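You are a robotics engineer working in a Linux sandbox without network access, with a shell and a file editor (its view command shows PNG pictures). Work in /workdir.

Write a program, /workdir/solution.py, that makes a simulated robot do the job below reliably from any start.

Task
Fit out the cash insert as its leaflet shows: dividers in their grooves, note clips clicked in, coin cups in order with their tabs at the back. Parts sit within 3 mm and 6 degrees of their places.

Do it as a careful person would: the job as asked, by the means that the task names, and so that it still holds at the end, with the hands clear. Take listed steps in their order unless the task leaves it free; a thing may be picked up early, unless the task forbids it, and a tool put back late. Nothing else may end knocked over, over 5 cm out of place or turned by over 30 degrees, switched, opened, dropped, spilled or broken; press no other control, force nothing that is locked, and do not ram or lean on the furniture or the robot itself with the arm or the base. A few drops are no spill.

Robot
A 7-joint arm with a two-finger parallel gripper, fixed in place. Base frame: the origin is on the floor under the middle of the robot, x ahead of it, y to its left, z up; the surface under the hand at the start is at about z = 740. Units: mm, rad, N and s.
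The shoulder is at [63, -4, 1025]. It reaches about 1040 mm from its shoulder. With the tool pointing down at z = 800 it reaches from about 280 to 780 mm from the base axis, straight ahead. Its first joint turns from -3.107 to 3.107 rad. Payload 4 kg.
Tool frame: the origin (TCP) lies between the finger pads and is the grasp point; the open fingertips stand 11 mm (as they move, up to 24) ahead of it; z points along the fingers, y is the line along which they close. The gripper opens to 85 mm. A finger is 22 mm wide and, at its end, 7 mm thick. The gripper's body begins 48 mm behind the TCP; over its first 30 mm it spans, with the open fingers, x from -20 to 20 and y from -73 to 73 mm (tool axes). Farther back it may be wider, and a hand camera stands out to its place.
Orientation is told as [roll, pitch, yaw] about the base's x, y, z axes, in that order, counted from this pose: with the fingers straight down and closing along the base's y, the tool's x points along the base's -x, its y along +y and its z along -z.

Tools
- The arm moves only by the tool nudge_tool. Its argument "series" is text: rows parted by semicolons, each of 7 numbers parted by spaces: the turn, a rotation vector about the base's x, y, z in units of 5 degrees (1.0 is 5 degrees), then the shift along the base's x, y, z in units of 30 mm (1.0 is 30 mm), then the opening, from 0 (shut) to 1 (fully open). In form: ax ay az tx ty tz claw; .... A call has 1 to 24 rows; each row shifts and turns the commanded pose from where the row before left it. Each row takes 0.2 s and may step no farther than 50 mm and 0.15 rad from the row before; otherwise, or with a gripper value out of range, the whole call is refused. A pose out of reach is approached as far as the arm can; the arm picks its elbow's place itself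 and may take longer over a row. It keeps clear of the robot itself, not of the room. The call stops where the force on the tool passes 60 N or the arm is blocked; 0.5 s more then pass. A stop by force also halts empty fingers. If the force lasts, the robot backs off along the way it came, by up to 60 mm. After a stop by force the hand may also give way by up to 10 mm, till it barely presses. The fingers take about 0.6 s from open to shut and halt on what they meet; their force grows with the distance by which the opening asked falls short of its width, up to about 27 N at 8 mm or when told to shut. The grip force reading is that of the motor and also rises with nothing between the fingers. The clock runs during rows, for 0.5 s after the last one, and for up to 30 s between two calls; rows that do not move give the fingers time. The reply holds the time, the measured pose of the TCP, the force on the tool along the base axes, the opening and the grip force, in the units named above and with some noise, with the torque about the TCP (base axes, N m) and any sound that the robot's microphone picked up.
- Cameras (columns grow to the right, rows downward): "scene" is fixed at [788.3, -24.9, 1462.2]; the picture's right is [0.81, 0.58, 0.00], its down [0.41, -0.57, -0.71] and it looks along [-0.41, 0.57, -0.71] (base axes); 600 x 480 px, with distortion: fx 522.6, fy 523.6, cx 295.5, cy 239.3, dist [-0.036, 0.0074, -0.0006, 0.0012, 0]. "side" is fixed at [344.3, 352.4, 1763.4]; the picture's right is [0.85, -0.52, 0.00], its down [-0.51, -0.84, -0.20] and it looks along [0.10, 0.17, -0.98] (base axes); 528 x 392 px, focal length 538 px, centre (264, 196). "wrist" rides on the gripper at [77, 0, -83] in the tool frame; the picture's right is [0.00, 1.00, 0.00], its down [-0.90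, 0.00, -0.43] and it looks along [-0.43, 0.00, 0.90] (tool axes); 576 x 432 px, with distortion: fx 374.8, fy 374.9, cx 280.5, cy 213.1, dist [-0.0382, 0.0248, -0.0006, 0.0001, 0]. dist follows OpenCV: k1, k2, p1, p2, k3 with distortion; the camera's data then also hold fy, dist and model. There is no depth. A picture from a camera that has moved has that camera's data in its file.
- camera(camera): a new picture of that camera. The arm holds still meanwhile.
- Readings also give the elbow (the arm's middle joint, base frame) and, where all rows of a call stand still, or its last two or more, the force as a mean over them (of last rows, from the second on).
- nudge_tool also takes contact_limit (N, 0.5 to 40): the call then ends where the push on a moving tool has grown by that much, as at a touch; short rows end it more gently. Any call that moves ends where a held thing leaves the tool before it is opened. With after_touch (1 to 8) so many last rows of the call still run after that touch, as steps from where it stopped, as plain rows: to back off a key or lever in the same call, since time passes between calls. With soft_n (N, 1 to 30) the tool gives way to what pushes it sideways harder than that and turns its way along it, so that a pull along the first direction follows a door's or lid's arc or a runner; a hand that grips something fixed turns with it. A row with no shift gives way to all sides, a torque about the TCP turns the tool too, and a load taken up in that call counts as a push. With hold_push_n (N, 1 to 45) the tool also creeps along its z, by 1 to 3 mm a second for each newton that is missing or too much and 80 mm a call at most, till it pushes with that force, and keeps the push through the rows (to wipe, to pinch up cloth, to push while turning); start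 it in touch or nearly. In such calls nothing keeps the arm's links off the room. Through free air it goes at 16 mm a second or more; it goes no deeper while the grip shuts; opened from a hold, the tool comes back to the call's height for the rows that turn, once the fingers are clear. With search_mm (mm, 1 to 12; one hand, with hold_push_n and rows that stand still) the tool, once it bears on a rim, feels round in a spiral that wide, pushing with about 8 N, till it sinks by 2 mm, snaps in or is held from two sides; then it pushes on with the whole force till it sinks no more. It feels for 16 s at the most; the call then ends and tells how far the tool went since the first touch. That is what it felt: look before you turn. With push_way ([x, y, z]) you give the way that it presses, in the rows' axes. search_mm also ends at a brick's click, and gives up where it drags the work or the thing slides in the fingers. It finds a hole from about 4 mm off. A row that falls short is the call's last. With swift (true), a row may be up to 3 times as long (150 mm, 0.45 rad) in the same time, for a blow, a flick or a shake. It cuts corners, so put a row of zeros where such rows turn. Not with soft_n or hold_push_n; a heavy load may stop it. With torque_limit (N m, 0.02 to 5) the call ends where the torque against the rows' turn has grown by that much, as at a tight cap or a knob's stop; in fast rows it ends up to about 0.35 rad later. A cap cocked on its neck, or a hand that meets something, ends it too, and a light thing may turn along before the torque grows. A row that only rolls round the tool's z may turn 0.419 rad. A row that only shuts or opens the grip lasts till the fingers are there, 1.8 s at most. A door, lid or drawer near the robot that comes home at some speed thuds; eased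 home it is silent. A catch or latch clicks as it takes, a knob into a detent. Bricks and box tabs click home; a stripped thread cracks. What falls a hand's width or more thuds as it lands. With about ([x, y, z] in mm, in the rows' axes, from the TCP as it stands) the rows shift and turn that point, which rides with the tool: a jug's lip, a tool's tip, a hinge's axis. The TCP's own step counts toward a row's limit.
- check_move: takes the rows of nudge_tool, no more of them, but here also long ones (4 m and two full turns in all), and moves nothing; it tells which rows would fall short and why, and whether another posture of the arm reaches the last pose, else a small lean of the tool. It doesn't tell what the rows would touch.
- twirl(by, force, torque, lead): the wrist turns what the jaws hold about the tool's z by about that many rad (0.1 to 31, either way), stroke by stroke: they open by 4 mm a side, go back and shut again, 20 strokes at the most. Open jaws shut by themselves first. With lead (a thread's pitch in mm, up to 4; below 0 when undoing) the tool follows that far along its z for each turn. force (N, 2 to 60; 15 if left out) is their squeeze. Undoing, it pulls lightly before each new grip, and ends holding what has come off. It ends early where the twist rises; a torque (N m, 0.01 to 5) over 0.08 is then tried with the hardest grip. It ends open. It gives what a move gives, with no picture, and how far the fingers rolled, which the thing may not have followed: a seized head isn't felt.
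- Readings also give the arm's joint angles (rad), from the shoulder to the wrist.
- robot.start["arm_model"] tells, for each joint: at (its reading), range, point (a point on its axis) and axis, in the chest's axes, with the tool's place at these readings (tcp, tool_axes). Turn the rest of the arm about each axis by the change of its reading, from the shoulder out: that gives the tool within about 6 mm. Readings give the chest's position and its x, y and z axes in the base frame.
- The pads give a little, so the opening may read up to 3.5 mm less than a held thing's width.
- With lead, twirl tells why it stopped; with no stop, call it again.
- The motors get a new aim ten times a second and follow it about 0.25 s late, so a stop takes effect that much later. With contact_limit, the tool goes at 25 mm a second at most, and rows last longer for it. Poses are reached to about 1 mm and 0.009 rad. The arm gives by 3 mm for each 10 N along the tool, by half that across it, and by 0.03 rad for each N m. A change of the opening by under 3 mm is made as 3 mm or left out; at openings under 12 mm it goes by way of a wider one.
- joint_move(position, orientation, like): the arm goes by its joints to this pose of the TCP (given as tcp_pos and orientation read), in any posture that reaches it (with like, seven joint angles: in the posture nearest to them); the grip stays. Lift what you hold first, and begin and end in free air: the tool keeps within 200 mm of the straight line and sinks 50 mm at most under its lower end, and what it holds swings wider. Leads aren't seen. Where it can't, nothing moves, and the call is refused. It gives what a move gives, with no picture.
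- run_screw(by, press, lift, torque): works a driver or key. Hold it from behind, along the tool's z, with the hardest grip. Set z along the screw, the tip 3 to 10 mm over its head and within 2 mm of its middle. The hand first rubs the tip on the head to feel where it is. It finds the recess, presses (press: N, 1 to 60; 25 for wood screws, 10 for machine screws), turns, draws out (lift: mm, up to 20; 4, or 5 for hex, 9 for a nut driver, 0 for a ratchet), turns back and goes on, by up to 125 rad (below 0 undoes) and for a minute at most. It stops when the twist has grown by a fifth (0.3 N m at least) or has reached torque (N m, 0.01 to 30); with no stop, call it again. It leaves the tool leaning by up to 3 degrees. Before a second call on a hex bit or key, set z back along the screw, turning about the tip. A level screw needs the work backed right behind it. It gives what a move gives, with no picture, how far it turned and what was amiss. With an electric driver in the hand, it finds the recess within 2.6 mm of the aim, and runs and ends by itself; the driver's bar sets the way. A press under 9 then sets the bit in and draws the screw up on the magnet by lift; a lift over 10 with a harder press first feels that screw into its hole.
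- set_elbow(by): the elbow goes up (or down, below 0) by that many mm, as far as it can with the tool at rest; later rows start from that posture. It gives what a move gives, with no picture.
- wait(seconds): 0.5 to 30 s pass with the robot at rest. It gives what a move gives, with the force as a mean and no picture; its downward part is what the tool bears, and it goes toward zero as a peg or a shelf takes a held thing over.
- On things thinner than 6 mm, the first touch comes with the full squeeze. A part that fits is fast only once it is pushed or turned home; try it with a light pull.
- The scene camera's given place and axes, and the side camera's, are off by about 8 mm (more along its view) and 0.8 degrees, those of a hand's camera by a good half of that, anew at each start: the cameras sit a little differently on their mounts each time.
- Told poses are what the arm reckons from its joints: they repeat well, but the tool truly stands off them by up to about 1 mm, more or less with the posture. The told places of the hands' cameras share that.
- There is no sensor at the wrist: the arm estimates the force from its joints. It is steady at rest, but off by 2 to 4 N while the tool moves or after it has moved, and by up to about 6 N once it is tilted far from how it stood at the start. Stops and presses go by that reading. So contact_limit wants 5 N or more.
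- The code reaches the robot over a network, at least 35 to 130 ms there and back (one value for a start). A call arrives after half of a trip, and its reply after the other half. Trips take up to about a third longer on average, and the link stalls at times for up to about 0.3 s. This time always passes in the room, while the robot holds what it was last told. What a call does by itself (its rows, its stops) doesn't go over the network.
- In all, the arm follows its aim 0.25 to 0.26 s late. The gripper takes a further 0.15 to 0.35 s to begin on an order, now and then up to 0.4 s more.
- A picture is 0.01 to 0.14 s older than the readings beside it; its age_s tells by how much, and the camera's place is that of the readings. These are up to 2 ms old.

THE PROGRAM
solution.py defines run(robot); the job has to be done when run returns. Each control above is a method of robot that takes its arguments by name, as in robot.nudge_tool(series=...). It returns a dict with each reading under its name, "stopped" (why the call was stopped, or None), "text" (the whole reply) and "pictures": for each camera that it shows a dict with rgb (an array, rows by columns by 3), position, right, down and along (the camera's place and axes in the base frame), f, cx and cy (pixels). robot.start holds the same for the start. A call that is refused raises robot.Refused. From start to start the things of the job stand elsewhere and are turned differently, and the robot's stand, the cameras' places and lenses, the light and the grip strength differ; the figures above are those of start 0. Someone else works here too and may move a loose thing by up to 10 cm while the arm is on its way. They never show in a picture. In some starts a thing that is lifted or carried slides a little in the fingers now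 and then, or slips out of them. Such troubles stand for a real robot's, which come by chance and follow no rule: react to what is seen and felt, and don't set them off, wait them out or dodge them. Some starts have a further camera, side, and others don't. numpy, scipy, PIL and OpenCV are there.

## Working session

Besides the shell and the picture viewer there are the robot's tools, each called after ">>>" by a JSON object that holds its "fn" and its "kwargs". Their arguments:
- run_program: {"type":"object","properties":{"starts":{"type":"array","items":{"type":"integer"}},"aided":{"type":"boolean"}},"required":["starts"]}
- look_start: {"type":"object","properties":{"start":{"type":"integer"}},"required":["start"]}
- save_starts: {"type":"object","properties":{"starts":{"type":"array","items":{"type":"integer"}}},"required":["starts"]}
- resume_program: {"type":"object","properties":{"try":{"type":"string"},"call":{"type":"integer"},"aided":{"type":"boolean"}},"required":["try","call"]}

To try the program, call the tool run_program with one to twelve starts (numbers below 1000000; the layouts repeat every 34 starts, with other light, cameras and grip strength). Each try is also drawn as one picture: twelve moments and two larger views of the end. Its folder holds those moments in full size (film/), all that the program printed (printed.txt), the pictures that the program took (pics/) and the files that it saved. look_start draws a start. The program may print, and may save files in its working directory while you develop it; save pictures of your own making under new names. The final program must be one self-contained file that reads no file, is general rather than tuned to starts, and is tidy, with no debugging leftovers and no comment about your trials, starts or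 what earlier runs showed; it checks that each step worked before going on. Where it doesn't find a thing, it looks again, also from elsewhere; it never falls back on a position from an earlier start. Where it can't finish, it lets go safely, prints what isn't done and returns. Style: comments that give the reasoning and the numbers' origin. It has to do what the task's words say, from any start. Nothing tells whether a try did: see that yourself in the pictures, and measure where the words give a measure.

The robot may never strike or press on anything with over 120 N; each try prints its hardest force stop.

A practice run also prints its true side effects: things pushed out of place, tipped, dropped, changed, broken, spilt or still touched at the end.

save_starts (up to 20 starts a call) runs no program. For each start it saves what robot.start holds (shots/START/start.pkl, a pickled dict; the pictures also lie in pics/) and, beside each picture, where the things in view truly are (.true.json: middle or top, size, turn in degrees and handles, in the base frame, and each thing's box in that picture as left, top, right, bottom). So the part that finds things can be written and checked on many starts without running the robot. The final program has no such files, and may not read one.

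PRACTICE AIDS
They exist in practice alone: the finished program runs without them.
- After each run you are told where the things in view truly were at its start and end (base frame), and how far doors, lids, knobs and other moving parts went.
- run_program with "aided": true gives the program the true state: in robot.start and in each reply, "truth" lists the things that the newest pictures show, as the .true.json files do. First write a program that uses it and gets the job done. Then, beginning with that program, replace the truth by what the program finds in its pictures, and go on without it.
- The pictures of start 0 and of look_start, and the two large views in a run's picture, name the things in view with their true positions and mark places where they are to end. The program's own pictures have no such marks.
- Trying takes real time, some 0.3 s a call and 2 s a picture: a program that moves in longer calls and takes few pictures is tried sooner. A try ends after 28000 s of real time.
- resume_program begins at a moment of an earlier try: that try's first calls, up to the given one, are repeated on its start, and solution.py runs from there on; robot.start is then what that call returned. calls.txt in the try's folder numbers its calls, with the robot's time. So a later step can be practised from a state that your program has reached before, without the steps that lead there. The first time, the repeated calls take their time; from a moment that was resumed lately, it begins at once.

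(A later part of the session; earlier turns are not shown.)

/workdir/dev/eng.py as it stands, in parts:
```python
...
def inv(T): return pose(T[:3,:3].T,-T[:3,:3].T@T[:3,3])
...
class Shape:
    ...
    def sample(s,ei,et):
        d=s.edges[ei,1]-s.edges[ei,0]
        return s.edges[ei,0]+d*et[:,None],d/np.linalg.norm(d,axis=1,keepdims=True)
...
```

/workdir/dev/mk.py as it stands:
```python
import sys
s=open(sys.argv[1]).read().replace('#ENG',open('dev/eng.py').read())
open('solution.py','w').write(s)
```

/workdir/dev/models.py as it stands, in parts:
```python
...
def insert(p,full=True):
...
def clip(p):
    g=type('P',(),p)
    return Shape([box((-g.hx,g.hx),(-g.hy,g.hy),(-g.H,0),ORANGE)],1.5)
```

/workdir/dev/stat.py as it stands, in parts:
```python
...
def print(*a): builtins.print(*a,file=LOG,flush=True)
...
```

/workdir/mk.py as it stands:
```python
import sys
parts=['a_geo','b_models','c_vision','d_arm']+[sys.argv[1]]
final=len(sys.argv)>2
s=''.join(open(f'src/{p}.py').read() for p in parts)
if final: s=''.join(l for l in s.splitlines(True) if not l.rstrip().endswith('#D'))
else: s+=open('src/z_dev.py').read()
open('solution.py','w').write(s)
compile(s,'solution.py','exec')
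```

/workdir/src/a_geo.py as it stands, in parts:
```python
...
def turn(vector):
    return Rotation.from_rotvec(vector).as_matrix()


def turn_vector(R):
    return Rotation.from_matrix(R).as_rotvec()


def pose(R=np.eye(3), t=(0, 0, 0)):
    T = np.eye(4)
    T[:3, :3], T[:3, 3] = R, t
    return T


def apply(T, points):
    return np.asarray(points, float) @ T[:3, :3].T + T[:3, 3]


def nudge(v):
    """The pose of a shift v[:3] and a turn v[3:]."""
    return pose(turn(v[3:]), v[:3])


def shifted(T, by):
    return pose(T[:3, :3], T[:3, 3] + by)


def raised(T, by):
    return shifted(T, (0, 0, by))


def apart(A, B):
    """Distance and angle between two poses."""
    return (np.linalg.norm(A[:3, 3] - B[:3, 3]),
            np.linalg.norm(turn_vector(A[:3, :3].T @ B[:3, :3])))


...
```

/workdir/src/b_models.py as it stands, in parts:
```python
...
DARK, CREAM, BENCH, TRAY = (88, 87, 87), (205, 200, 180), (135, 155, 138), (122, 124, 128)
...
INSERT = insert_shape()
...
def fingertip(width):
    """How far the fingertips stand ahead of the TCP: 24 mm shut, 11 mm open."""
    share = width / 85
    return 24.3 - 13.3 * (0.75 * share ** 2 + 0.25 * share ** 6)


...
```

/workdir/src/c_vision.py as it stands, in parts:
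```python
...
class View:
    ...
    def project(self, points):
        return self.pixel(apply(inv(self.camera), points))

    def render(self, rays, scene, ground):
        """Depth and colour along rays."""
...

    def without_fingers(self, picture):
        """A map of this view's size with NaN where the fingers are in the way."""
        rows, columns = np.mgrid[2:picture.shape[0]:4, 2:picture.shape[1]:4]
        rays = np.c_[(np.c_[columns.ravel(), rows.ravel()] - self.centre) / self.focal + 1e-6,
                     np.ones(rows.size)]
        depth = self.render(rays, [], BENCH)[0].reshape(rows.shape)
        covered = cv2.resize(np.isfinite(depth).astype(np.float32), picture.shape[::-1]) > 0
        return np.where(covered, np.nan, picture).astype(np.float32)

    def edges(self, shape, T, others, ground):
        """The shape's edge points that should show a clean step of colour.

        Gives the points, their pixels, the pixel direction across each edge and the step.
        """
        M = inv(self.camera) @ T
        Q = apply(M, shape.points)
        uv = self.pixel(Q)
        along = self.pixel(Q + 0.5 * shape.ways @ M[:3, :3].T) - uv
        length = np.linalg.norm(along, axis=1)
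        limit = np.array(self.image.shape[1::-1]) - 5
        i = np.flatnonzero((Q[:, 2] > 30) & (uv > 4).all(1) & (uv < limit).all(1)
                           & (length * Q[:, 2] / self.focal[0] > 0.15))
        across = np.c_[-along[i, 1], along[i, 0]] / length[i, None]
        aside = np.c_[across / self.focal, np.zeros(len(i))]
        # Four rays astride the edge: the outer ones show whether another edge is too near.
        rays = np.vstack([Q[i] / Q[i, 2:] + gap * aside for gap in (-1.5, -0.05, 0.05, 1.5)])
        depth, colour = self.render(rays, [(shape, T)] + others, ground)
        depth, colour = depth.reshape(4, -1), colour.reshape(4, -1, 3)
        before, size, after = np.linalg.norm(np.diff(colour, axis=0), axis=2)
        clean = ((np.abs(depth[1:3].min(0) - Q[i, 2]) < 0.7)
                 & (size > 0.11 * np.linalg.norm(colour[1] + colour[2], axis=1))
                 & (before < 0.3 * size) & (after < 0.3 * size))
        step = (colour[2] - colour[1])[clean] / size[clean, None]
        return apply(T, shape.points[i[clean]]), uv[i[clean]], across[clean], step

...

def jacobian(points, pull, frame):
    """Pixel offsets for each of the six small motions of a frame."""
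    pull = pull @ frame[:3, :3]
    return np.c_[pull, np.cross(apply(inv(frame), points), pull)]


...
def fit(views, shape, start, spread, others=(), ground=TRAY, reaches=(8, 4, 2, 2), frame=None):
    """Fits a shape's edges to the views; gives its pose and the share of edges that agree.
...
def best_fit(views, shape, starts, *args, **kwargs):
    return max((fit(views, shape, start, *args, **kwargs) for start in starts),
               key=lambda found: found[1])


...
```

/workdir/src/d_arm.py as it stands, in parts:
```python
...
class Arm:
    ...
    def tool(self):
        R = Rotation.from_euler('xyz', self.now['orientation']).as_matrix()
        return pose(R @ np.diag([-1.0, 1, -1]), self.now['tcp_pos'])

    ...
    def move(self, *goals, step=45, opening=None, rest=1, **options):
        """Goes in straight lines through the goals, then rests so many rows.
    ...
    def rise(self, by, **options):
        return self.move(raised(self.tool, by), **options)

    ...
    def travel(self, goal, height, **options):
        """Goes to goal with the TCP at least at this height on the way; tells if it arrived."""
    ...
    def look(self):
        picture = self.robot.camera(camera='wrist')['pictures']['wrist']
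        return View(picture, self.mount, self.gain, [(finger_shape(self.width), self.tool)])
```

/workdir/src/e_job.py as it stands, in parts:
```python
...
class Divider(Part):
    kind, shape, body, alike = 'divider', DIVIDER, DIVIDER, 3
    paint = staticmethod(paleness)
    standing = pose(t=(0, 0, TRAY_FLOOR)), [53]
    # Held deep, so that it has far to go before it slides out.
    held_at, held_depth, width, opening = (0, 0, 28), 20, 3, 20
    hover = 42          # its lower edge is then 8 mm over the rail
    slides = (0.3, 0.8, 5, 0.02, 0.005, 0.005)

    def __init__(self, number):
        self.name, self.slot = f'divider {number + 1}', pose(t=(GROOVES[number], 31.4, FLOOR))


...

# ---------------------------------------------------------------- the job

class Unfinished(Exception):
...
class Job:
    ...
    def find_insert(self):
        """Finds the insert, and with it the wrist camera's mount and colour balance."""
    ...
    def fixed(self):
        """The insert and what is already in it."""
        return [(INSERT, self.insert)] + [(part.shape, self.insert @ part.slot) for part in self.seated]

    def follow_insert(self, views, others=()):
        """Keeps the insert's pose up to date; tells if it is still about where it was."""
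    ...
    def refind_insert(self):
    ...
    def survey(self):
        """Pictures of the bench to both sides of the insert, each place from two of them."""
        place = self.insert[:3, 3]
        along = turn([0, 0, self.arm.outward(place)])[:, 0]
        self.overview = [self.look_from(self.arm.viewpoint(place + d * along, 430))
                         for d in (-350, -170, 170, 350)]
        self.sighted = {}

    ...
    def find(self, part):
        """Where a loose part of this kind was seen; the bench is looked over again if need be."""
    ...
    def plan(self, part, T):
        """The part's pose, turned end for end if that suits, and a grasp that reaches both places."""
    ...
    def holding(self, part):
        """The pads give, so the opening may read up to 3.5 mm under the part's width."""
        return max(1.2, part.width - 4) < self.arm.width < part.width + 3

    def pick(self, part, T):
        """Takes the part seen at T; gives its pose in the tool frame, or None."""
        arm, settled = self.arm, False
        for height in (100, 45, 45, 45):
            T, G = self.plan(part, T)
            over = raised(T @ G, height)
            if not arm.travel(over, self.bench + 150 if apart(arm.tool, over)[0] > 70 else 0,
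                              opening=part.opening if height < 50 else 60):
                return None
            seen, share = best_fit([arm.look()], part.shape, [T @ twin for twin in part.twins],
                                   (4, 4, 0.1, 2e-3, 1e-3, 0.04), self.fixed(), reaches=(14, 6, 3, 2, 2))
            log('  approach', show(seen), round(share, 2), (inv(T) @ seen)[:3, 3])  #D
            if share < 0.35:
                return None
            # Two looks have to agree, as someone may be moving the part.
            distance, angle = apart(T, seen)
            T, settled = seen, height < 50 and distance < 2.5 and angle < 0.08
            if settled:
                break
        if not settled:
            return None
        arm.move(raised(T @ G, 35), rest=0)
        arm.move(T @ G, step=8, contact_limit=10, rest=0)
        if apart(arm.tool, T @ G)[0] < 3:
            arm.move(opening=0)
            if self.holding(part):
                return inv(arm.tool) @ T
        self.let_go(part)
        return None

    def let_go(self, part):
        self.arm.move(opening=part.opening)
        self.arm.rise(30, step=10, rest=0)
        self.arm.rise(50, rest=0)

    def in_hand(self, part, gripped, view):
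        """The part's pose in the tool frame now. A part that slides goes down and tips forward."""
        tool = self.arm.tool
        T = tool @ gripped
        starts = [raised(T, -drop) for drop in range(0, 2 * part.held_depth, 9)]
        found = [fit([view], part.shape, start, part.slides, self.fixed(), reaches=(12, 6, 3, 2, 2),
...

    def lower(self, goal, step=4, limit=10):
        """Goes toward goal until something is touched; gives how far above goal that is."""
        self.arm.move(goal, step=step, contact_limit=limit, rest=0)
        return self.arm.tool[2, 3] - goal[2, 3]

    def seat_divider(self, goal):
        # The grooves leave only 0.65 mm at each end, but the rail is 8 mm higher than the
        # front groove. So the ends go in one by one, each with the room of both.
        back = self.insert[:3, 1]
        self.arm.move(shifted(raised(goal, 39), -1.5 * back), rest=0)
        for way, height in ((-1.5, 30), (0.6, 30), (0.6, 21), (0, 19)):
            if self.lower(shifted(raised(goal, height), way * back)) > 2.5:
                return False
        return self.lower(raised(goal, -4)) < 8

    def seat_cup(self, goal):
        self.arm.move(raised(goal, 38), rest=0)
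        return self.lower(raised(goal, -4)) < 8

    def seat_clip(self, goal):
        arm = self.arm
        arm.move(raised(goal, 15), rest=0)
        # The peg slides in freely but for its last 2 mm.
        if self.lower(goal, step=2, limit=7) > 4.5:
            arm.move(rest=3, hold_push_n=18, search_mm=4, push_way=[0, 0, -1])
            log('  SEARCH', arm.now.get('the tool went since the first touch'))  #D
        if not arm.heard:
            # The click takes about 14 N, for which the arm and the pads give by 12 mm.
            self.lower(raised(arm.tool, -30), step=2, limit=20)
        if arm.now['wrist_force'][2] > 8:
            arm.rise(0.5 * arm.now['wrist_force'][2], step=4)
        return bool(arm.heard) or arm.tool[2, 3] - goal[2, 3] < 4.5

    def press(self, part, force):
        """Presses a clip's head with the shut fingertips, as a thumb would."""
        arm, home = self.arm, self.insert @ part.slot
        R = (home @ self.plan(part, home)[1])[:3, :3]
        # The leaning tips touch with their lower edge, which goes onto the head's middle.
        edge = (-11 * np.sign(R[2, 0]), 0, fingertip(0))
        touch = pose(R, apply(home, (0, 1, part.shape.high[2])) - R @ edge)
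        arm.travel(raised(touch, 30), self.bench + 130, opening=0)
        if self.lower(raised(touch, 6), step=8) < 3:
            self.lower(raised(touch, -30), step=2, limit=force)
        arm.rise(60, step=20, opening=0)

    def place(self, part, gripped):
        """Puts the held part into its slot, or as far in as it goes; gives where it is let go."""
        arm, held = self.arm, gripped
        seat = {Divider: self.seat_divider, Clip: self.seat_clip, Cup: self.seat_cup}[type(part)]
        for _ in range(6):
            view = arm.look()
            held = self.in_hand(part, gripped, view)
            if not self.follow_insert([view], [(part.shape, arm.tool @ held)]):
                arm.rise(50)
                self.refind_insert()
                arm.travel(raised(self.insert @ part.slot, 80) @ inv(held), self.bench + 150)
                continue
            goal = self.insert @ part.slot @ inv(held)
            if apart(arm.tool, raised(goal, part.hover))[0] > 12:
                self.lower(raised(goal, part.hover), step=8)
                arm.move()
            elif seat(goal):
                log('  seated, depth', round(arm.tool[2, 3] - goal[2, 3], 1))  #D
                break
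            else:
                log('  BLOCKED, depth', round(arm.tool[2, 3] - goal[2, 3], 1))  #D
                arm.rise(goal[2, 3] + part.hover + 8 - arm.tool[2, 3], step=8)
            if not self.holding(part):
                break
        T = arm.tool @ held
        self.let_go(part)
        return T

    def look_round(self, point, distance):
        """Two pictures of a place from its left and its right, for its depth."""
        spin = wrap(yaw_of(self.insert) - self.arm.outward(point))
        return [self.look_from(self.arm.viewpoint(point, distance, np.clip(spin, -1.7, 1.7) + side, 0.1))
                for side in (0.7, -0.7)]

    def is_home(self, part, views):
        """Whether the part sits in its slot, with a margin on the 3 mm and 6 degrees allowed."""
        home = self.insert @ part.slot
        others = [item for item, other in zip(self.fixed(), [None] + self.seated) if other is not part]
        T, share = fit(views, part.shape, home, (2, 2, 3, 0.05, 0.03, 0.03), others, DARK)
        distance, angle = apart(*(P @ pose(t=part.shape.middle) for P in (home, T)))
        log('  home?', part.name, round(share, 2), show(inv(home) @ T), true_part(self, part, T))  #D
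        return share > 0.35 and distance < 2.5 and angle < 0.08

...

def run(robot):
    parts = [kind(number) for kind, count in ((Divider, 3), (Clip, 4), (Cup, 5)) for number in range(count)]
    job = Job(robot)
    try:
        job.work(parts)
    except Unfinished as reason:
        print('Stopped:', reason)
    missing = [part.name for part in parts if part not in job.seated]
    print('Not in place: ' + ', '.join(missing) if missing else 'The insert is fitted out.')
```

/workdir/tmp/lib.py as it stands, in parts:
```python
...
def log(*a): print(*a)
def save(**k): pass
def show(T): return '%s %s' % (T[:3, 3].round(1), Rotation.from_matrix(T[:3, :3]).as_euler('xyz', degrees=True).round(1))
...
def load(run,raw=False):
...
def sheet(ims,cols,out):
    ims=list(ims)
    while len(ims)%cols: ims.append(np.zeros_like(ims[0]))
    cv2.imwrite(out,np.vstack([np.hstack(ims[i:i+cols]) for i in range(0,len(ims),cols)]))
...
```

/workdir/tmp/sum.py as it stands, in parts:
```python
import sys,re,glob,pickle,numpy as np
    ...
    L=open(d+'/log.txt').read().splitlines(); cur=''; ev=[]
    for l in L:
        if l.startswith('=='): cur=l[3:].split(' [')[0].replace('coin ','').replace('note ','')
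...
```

View /workdir/tmp/a.png

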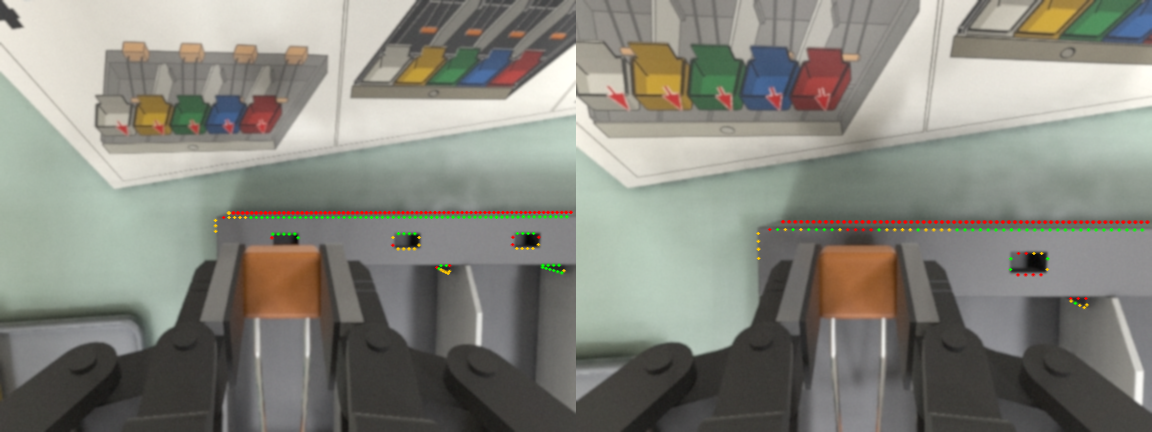

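```bash
cd /workdir && cp src/e_job.py src/e_job1.py && python3 - <<'E'
import re
s=open('src/e_job.py').read()
# ---- parts: drop the spreads of the old in-hand fit
s=re.sub(r"    slides = \(.*\)\n","",s)
s=s.replace('''# ---------------------------------------------------------------- the job
''','''class Grip:
    """A part in the fingers; held is its pose in the tool frame.

    A part that slides goes down and tips about the line along which the fingers close. Its
    edges are noted in a picture taken at the grasp, and looked for again in later ones.
    """

    def __init__(self, part, held, tool, view):
        self.part, self.held, self.width = part, held, part.width
        self.first, self.at = held, apply(inv(held), (0, 0, fingertip(part.width) - part.held_depth / 2))
        points = view.surface(part.shape, tool @ held)
        lines = sample(view.lines(), view.project(points))
        keep = np.argsort(-np.abs(lines))[:1500]
        self.points, self.lines = apply(inv(tool @ held), points[keep]), lines[keep]

    def update(self, tool, view):
        drops = np.arange(-8, 2 * self.part.held_depth + 0.1, 0.5)
        tips = np.radians(np.arange(-20, 20.1, 0.5))
        lines, scores = view.lines(), []
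        for tip in tips:
            T = tool @ self.slid(0, tip)
            points = apply(T, self.points) - drops[:, None, None] * (tool @ self.first)[:3, 2]
            scores.append((sample(lines, view.project(points)) @ self.lines.conj()).real)
        scores = np.array(scores) / np.sum(np.abs(self.lines) ** 2)
        i, j = np.unravel_index(scores.argmax(), scores.shape)
        self.held = self.slid(drops[j], tips[i])
        log('  in hand', drops[j], round(np.degrees(tips[i]), 1), round(scores.max(), 2), round(scores[40, 16], 2), true_part(None, self.part, tool @ self.held))  #D
        note('hand', part=self.part.name, first=self.first, tool=tool, ref=self.ref)  #D

    def slid(self, drop, tip):
        return self.first @ pose(turn([tip, 0, 0]), self.at - (0, 0, drop)) @ pose(t=-self.at)


# ---------------------------------------------------------------- the job
''')
a=s.index("    def pick(self, part, T):"); b=s.index("    def lower(self, goal")
s=s[:a]+'''    def pick(self, part, T):
        """Takes the part seen at T; gives the grip, or None."""
        arm, settled = self.arm, False
        for height in (100, 45, 45, 45):
            T, G = self.plan(part, T)
            over = T @ raised(G, height)
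            if not arm.travel(over, self.bench + 150 if apart(arm.tool, over)[0] > 70 else 0,
                              opening=part.opening if height < 50 else 60):
                return None
            seen, share = best_fit([arm.look()], part.shape, [T @ twin for twin in part.twins],
                                   (4, 4, 0.1, 2e-3, 1e-3, 0.04), self.fixed(), reaches=(14, 6, 3, 2, 2))
            log('  approach', show(seen), round(share, 2), (inv(T) @ seen)[:3, 3])  #D
            if share < 0.35:
                return None
            # Two looks have to agree, as someone may be moving the part.
            distance, angle = apart(T, seen)
            T, settled = seen, height < 50 and distance < 2.5 and angle < 0.08
            if settled:
                break
        if not settled:
            return None
        arm.move(T @ raised(G, 35), rest=0)
        arm.move(T @ G, step=8, contact_limit=10, rest=0)
        if apart(arm.tool, T @ G)[0] < 3:
            arm.move(opening=0)
            if self.holding(part):
                # The jaws centre the part and square it; the rest of the arm's miss remains.
                miss = inv(T @ G) @ arm.tool
                miss = nudge(np.r_[miss[:3, 3], turn_vector(miss[:3, :3])] * (1, 0, 1, 0, 1, 0))
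                grip = Grip(part, inv(G @ miss), arm.tool, arm.look())
                grip.ref = len(_REC) - 1  #D
                return grip
        self.let_go(part)
        return None

    def let_go(self, part):
        self.arm.move(opening=part.opening)
        self.arm.rise(30, step=10, rest=0)
        self.arm.rise(50, rest=0)

    def carry(self, grip, T):
        """Lifts the part and takes it over the pose T; tells if it is still held."""
        arm, part = self.arm, grip.part
        arm.rise(25, step=8, rest=0)
        # Nothing on the way stands higher than 58 mm; the rest is room for a slide.
        height = self.bench + 58 + 2 * part.held_depth - part.shape.low[2]
        over = raised(T, height - T[2, 3]) @ inv(grip.held)
        if self.holding(part):
            arm.move(raised(arm.tool, max(0, over[2, 3] - arm.tool[2, 3])), step=20, rest=0)
        if self.holding(part):
            arm.travel(over, over[2, 3], step=35)
        return self.holding(part)

'''+s[b:]
a=s.index("    def seat_divider(self, goal):"); b=s.index("    def press(self, part, force):")
s=s[:a]+'''    def seat_divider(self, goal):
        # The grooves leave only 0.65 mm at each end, but the rail is 8 mm higher than the
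        # front groove. So the ends go in one by one, each with the room of both.
        back = self.insert[:3, 1]
        self.arm.move(shifted(raised(goal, 39), -1.5 * back), rest=0)
        for way, height in ((-1.5, 30), (0.6, 30), (0.6, 21), (0, 19), (0, -4)):
            if self.lower(shifted(raised(goal, height), way * back)) > 2.5:
                break

    def seat_cup(self, goal):
        self.arm.move(raised(goal, 38), rest=0)
        self.lower(raised(goal, -4))

    def seat_clip(self, goal):
        arm = self.arm
        arm.move(raised(goal, 15), rest=0)
        # The peg slides in freely but for its last 2 mm.
        if self.lower(goal, step=2, limit=7) > 4.5:
            arm.move(rest=3, hold_push_n=18, search_mm=4, push_way=[0, 0, -1])
            log('  search', arm.now.get('the tool went since the first touch'))  #D
        if not arm.heard:
            # The click takes about 14 N, for which the arm and the pads give by 12 mm.
            self.lower(raised(arm.tool, -30), step=2, limit=20)
        if arm.now['wrist_force'][2] > 8:
            arm.rise(0.5 * arm.now['wrist_force'][2], step=4)

'''+s[b:]
a=s.index("    def place(self, part, gripped):"); b=s.index("    def look_round(")
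s=s[:a]+'''    def hover(self, grip):
        """Holds the part just over its slot; gives the tool's pose at which it is home."""
        arm, part, sure = self.arm, grip.part, False
        for _ in range(4):
            view = arm.look()
            grip.update(arm.tool, view)
            # Over the rail few of the insert's edges show; in doubt the whole is looked at.
            if not self.follow_insert([view], [(part.shape, arm.tool @ grip.held)]) and not sure:
                arm.rise(50)
                self.refind_insert()
                arm.travel(raised(self.insert @ part.slot, 80) @ inv(grip.held), self.bench + 150)
                grip.update(arm.tool, arm.look())
            sure = True
            goal = self.insert @ part.slot @ inv(grip.held)
            if apart(arm.tool, raised(goal, part.hover))[0] < 12:
                break
            self.lower(raised(goal, part.hover), step=8)
            arm.move()
        return goal

    def place(self, grip):
        """Puts the held part into its slot, or as far in as it goes, and lets go."""
        arm, part = self.arm, grip.part
        seat = {Divider: self.seat_divider, Clip: self.seat_clip, Cup: self.seat_cup}[type(part)]
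        for attempt in range(5):
            if attempt:
                log('  BLOCKED', show(inv(self.insert @ part.slot) @ arm.tool @ grip.held))  #D
                arm.rise((self.insert @ part.slot)[2, 3] + part.hover + 8 - (arm.tool @ grip.held)[2, 3], step=8)
            arm.heard = ''
            seat(self.hover(grip))
            if not self.holding(part) or isinstance(part, Clip) and 'snap' in arm.heard:
                break
            # A part that meets a wall tips or slides in the fingers with hardly any force.
            grip.update(arm.tool, arm.look())
            if self.is_home(part, arm.tool @ grip.held):
                break
        self.let_go(part)

'''+s[b:]
a=s.index("    def is_home(self, part, views):"); b=s.index("def run(robot):")
s=s[:a]+'''    def is_home(self, part, T):
        """Within the 3 mm and 6 degrees allowed. Heights are seen less well, but a part that
        isn't down lies higher by 8 mm at least."""
        home, seen = (P @ pose(t=part.shape.middle) for P in (self.insert @ part.slot, T))
        x, y, z = (seen - home)[:3, 3]
        return np.hypot(x, y) < 3 and abs(z) < 5 and apart(home, seen)[1] < 0.1

    def seen_home(self, part, views):
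        home = self.insert @ part.slot
        others = [item for item, other in zip(self.fixed(), [None] + self.seated) if other is not part]
        T, share = fit(views, part.shape, home, (2, 2, 3, 0.05, 0.03, 0.03), others, DARK)
        log('  home?', part.name, round(share, 2), show(inv(home) @ T), true_part(self, part, T))  #D
        return share > 0.35 and self.is_home(part, T)

    def inspect(self, part):
        """Looks closely whether the part is in its slot."""
        home = self.insert @ part.slot
        views = self.look_round(apply(home, part.shape.middle), 240)
        self.follow_insert(views, [(part.shape, home)])
        return self.seen_home(part, views)

    def install(self, part):
        for _ in range(6):
            T = self.find(part)
            if T is None:
                return
            log('==', part.name, show(T))  #D
            grip = self.pick(part, T)
            if grip is None:
                log('MISSED')  #D
                self.survey()
                continue
            if not self.carry(grip, self.insert @ part.slot):
                log('DROPPED')  #D
                self.let_go(part)
                self.look_round(self.arm.tool[:3, 3] * (1, 1, 0) + (0, 0, self.bench), 300)
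                self.survey()
                continue
            self.place(grip)
            home = self.inspect(part)
            for force in (24, 30, 36):
                if home and isinstance(part, Clip) and 'snap' not in self.arm.heard:
                    log('  PRESS')  #D
                    self.press(part, force)
                    home = self.inspect(part)
            if home:
                self.seated.append(part)
                return
            log('NOT HOME')  #D
            return

    def work(self, parts):
        self.find_insert()
        save(mount=self.arm.mount, gain=self.arm.gain, insert=self.insert)  #D
        self.survey()
        for part in parts:
            self.install(part)
        views = self.look_round(apply(self.insert, INSERT.middle), 360)
        self.follow_insert(views)
        self.seated = [part for part in self.seated if self.seen_home(part, views)]


'''+s[b:]
open('src/e_job.py','w').write(s)

v=open('src/c_vision.py').read()
a=v.index("    def without_fingers"); b=v.index("    def edges(")
v=v[:a]+'''    def rays(self, spacing):
        """A grid of rays over the picture; the lens's distortion is left out."""
        rows, columns = np.mgrid[spacing / 2:self.image.shape[0]:spacing,
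                                 spacing / 2:self.image.shape[1]:spacing]
        aside = (np.dstack([columns, rows]) - self.centre) / self.focal + 1e-6
        return np.dstack([aside, np.ones(rows.shape)])

    def depths(self, rays, scene):
        return self.render(rays.reshape(-1, 3), scene, BENCH)[0].reshape(rays.shape[:-1])

    def without_fingers(self, picture):
        """A map of this view's size with NaN where the fingers are in the way."""
        covered = np.isfinite(self.depths(self.rays(4), [])).astype(np.float32)
        return np.where(cv2.resize(covered, picture.shape[::-1]) > 0, np.nan, picture).astype(np.float32)

    def surface(self, shape, T):
        """Points spread over what shows of a shape, and up to 3 pixels beyond its outline."""
        rays = self.rays(1.5)
        fingers, depth = self.depths(rays, []), self.depths(rays, [(shape, T)])
        depth = cv2.erode(np.where(depth < fingers, depth, 1e6), np.ones((5, 5)))
        shows = depth < np.minimum(fingers, 1e6)
        return apply(self.camera, rays[shows] * depth[shows, None])

    def lines(self):
        """Each pixel's edge as a complex number, of size up to 1 and at twice the edge's angle.

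        So it doesn't matter which side is the brighter one.
        """
        image = np.log(self.image + 30)
        slope = cv2.Sobel(image, -1, 1, 0) + 1j * cv2.Sobel(image, -1, 0, 1)
        return (slope ** 2).sum(2) / ((np.abs(slope) ** 2).sum(2) + 0.15)

'''+v[b:]
v=v.replace('''def jacobian(''','''def sample(lines, pixels):
    at = np.atleast_3d(pixels.T).T.astype(np.float32)
    both = cv2.remap(np.dstack([lines.real, lines.imag]), at, None, cv2.INTER_LINEAR)
    return (both @ [1, 1j]).reshape(pixels.shape[:-1])


def jacobian(''',1)
v=v.replace("at = np.atleast_3d(pixels.T).T.astype(np.float32)","at = pixels.reshape(-1, *pixels.shape[-2:]).astype(np.float32)")
open('src/c_vision.py','w').write(v)
E
python3 mk.py e_job && cat > tmp/g0.py <<'E'
exec(open('tmp/lib.py').read())
def true_part(*a): return ''
def note(*a,**k): pass
V,sv,rec=load('013_start1')
parts={p.name:p for p in [k(n) for k,c in ((Divider,3),(Clip,4),(Cup,5)) for n in range(c)]}
H=sv['hand']; ims=[]
for name in ('divider 1','note clip 2','white coin cup','red coin cup'):
    h=[h for h in H if h['part']==name]; a,b=V[h[0]['n']],V[h[1]['n']]
    t=time.time(); g=Grip(parts[name],inv(a.tool)@h[0]['T'],a.tool,a); g.ref=0; t1=time.time(); g.update(b.tool,b); print(t1-t,time.time()-t1,len(g.points),np.abs(g.lines).min())
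    im=np.clip(a.image,0,255).astype(np.uint8)[...,::-1].copy()
    for p,l in zip(a.project(apply(a.tool@g.first,g.points)),np.abs(g.lines)):
        if l>0.2: im[int(round(p[1]))%432,int(round(p[0]))%576]=(0,255,0) if l>0.5 else (0,255,255)
    ims.append(cv2.resize(im[180:,140:420],None,fx=2,fy=2,interpolation=cv2.INTER_NEAREST))
sheet(ims,2,'tmp/a.png')
E
python3 tmp/g0.py
```

```text
  in hand 32.5 20.0 0.67 0.63 
0.33350133895874023 1.090174674987793 1500 0.0618281353708437
  in hand -0.5 0.0 0.93 0.91 
0.09822988510131836 0.3337135314941406 1500 0.5392425090791794
  in hand 0.0 0.0 0.94 0.94 
0.10473203659057617 0.36101460456848145 1500 0.7570346558366591
  in hand -0.5 0.0 0.94 0.93 
0.10440254211425781 0.3635530471801758 1500 0.8258720872185243
```

View /workdir/tmp/a.png

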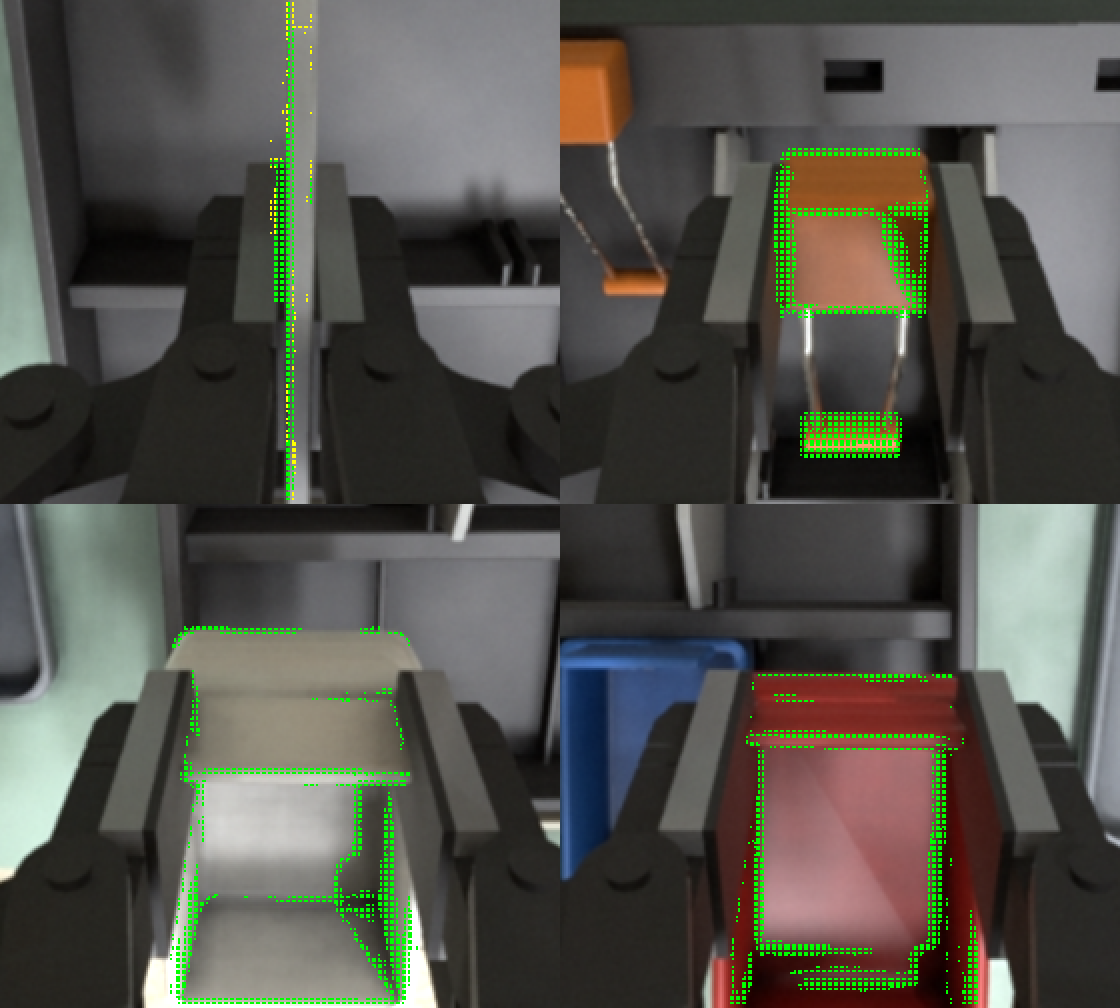

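```bash
cd /workdir && python3 - <<'E'
s=open('src/e_job.py').read()
s=s.replace("    hover = 42          # its lower edge is then 8 mm over the rail\n","    hover = 85          # clear of the rail however far it has slid\n")
a=s.index("class Grip:"); b=s.index("# ---------------------------------------------------------------- the job")
s=s[:a]+'''class Grip:
    """A part in the fingers; held is its pose in the tool frame.

    A part that slides goes down and tips about the line along which the fingers close. Its
    edges are noted in a picture taken at the grasp, and looked for again in later ones.
    """

    DROPS, TIPS = np.arange(-8, 12.1, 0.5), np.radians(np.arange(-25, 25.1, 0.5))

    def __init__(self, part, held, tool, view):
        self.part, self.held, self.first = part, held, held
        self.pivot = apply(inv(held), (0, 0, fingertip(part.width) - part.held_depth / 2))
        points = view.surface(part.shape, tool @ held)
        lines = sample(view.lines(), view.project(points))
        keep = np.argsort(-np.abs(lines))[:1500]
        self.points, self.lines = apply(inv(tool @ held), points[keep]), lines[keep]

    def slid(self, drop, tip):
        return self.first @ pose(turn([tip, 0, 0]), self.pivot - (0, 0, drop)) @ pose(t=-self.pivot)

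    def update(self, tool, view):
        if isinstance(self.part, Divider):
            return      # the camera sees only its edge; its slide is felt instead
        lines, down = view.lines(), -self.DROPS[:, None, None] * (tool @ self.first)[:3, 2]
        scores = np.real([sample(lines, view.project(apply(tool @ self.slid(0, tip), self.points) + down))
                          @ self.lines.conj() for tip in self.TIPS])
        i, j = np.unravel_index(scores.argmax(), scores.shape)
        self.held = self.slid(self.DROPS[j], self.TIPS[i])
        scores /= np.sum(np.abs(self.lines) ** 2)  #D
        log('  in hand', self.DROPS[j], round(np.degrees(self.TIPS[i]), 1), round(scores.max(), 2), round(scores[50, 16], 2), true_part(None, self.part, tool @ self.held))  #D
        note('hand', part=self.part.name, first=self.first, tool=tool, ref=self.ref)  #D


'''+s[b:]
a=s.index("    def seat_divider(self, goal):"); b=s.index("    def press(self, part, force):")
s=s[:a]+'''    def aim(self, grip, x=0, y=0, z=0):
        """The tool's pose that holds the part this far off its slot."""
        return self.insert @ grip.part.slot @ pose(t=(x, y, z)) @ inv(grip.held)

    def seat_divider(self, grip):
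        # The grooves leave only 0.65 mm at each end, so the ends go in one by one, each with
        # the room of both. First, 2 mm clear of the rail, it is set on the ribs beside the
        # grooves, 26.3 mm over the floor: that levels it and tells how far it has slid.
        self.arm.move(self.aim(grip, 4.5, -2, grip.part.hover - 8), rest=0)
        slide = self.lower(self.aim(grip, 4.5, -2, 26.3 - 8)) - 8
        grip.held = grip.held @ pose(t=(0, 0, -slide))
        log('  slide', round(slide, 1), true_part(None, grip.part, self.arm.tool @ grip.held))  #D
        self.arm.move(self.aim(grip, 4.5, -2, 29.5), self.aim(grip, 0, -2, 29.5), step=3, rest=0)
        for y, z in ((0.6, 29.5), (0.6, 21), (0, 19)):
            if self.lower(self.aim(grip, 0, y, z)) > 3:
                return False
        return self.lower(self.aim(grip, z=-10)) < 13.5

    def seat_cup(self, grip):
        self.arm.move(self.aim(grip, z=38), rest=0)
        self.lower(self.aim(grip, z=-4))
        return self.feels_home(grip)

    def seat_clip(self, grip):
        arm = self.arm
        arm.move(self.aim(grip, z=15), rest=0)
        # The peg slides in freely but for its last 2 mm.
        if self.lower(self.aim(grip), step=2, limit=7) > 4.5:
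            arm.move(rest=3, hold_push_n=18, search_mm=4, push_way=[0, 0, -1])
            log('  search', arm.now.get('the tool went since the first touch'))  #D
        if 'snap' not in arm.heard:
            # The click takes about 14 N, for which the arm and the pads give by 12 mm.
            self.lower(raised(arm.tool, -30), step=2, limit=20)
        if arm.now['wrist_force'][2] > 8:
            arm.rise(0.5 * arm.now['wrist_force'][2], step=4)
        return 'snap' in arm.heard or self.feels_home(grip)

    def feels_home(self, grip):
        """A part that meets a wall tips in the fingers with hardly any force, so it is looked at."""
        grip.update(self.arm.tool, self.arm.look())
        return self.is_home(grip.part, self.arm.tool @ grip.held)

'''+s[b:]
a=s.index("    def hover(self, grip):"); b=s.index("    def look_round(")
s=s[:a]+'''    def hover(self, grip):
        """Holds the part just over its slot, with a last look at both."""
        arm, part = self.arm, grip.part
        for look in range(4):
            view = arm.look()
            grip.update(arm.tool, view)
            # Over the rail few of the insert's edges show; in doubt the whole is looked at.
            if not self.follow_insert([view], [(part.shape, arm.tool @ grip.held)]) and look == 0:
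                arm.rise(50)
                self.refind_insert()
                arm.travel(self.aim(grip, z=part.hover + 25), self.bench + 150)
            elif apart(arm.tool, self.aim(grip, z=part.hover))[0] > 12:
                self.lower(self.aim(grip, z=part.hover), step=8)
                arm.move()
            else:
                break

    def place(self, grip):
        """Puts the held part into its slot, or as far in as it goes, and lets go."""
        arm, part = self.arm, grip.part
        seat = {Divider: self.seat_divider, Clip: self.seat_clip, Cup: self.seat_cup}[type(part)]
        arm.heard = ''
        for attempt in range(5):
            if attempt:
                log('  BLOCKED', show(inv(self.insert @ part.slot) @ arm.tool @ grip.held))  #D
                arm.rise(self.aim(grip, z=part.hover + 8)[2, 3] - arm.tool[2, 3], step=8)
            self.hover(grip)
            if not self.holding(part) or seat(grip):
                break
        self.let_go(part)

'''+s[b:]
open('src/e_job.py','w').write(s)
E
python3 mk.py e_job && sed -i "s/for l in L:/for l in L:\n        m=re.match(r' *(in hand|slide) (\\\\S+) (\\\\S+)',l)\n        if m and (abs(float(m[2]))>1.6 or m[1]!='slide' and abs(float(m[3]))>1.6): ev.append(f'{cur}: {m[1]} {m[2]} {m[3]} '+l[l.find('TRUE')+5:].split(' z ')[0])/" tmp/sum.py && cat tmp/sum.py | sed -n 2,9p
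```

```text
for d in sorted(glob.glob(f'runs/{sys.argv[1]}_start*'),key=lambda d:int(d.split('start')[1])):
    L=open(d+'/log.txt').read().splitlines(); cur=''; ev=[]
    for l in L:
        m=re.match(r' *(in hand|slide) (\S+) (\S+)',l)
        if m and (abs(float(m[2]))>1.6 or m[1]!='slide' and abs(float(m[3]))>1.6): ev.append(f'{cur}: {m[1]} {m[2]} {m[3]} '+l[l.find('TRUE')+5:].split(' z ')[0])
        if l.startswith('=='): cur=l[3:].split(' [')[0].replace('coin ','').replace('note ','')
        m=re.match(r' *([A-Z]{4,}.*|fell short|joint_move ref|Traceback)',l)
        if m: ev.append(f'{cur}: {m.group(1)[:50]}')
```

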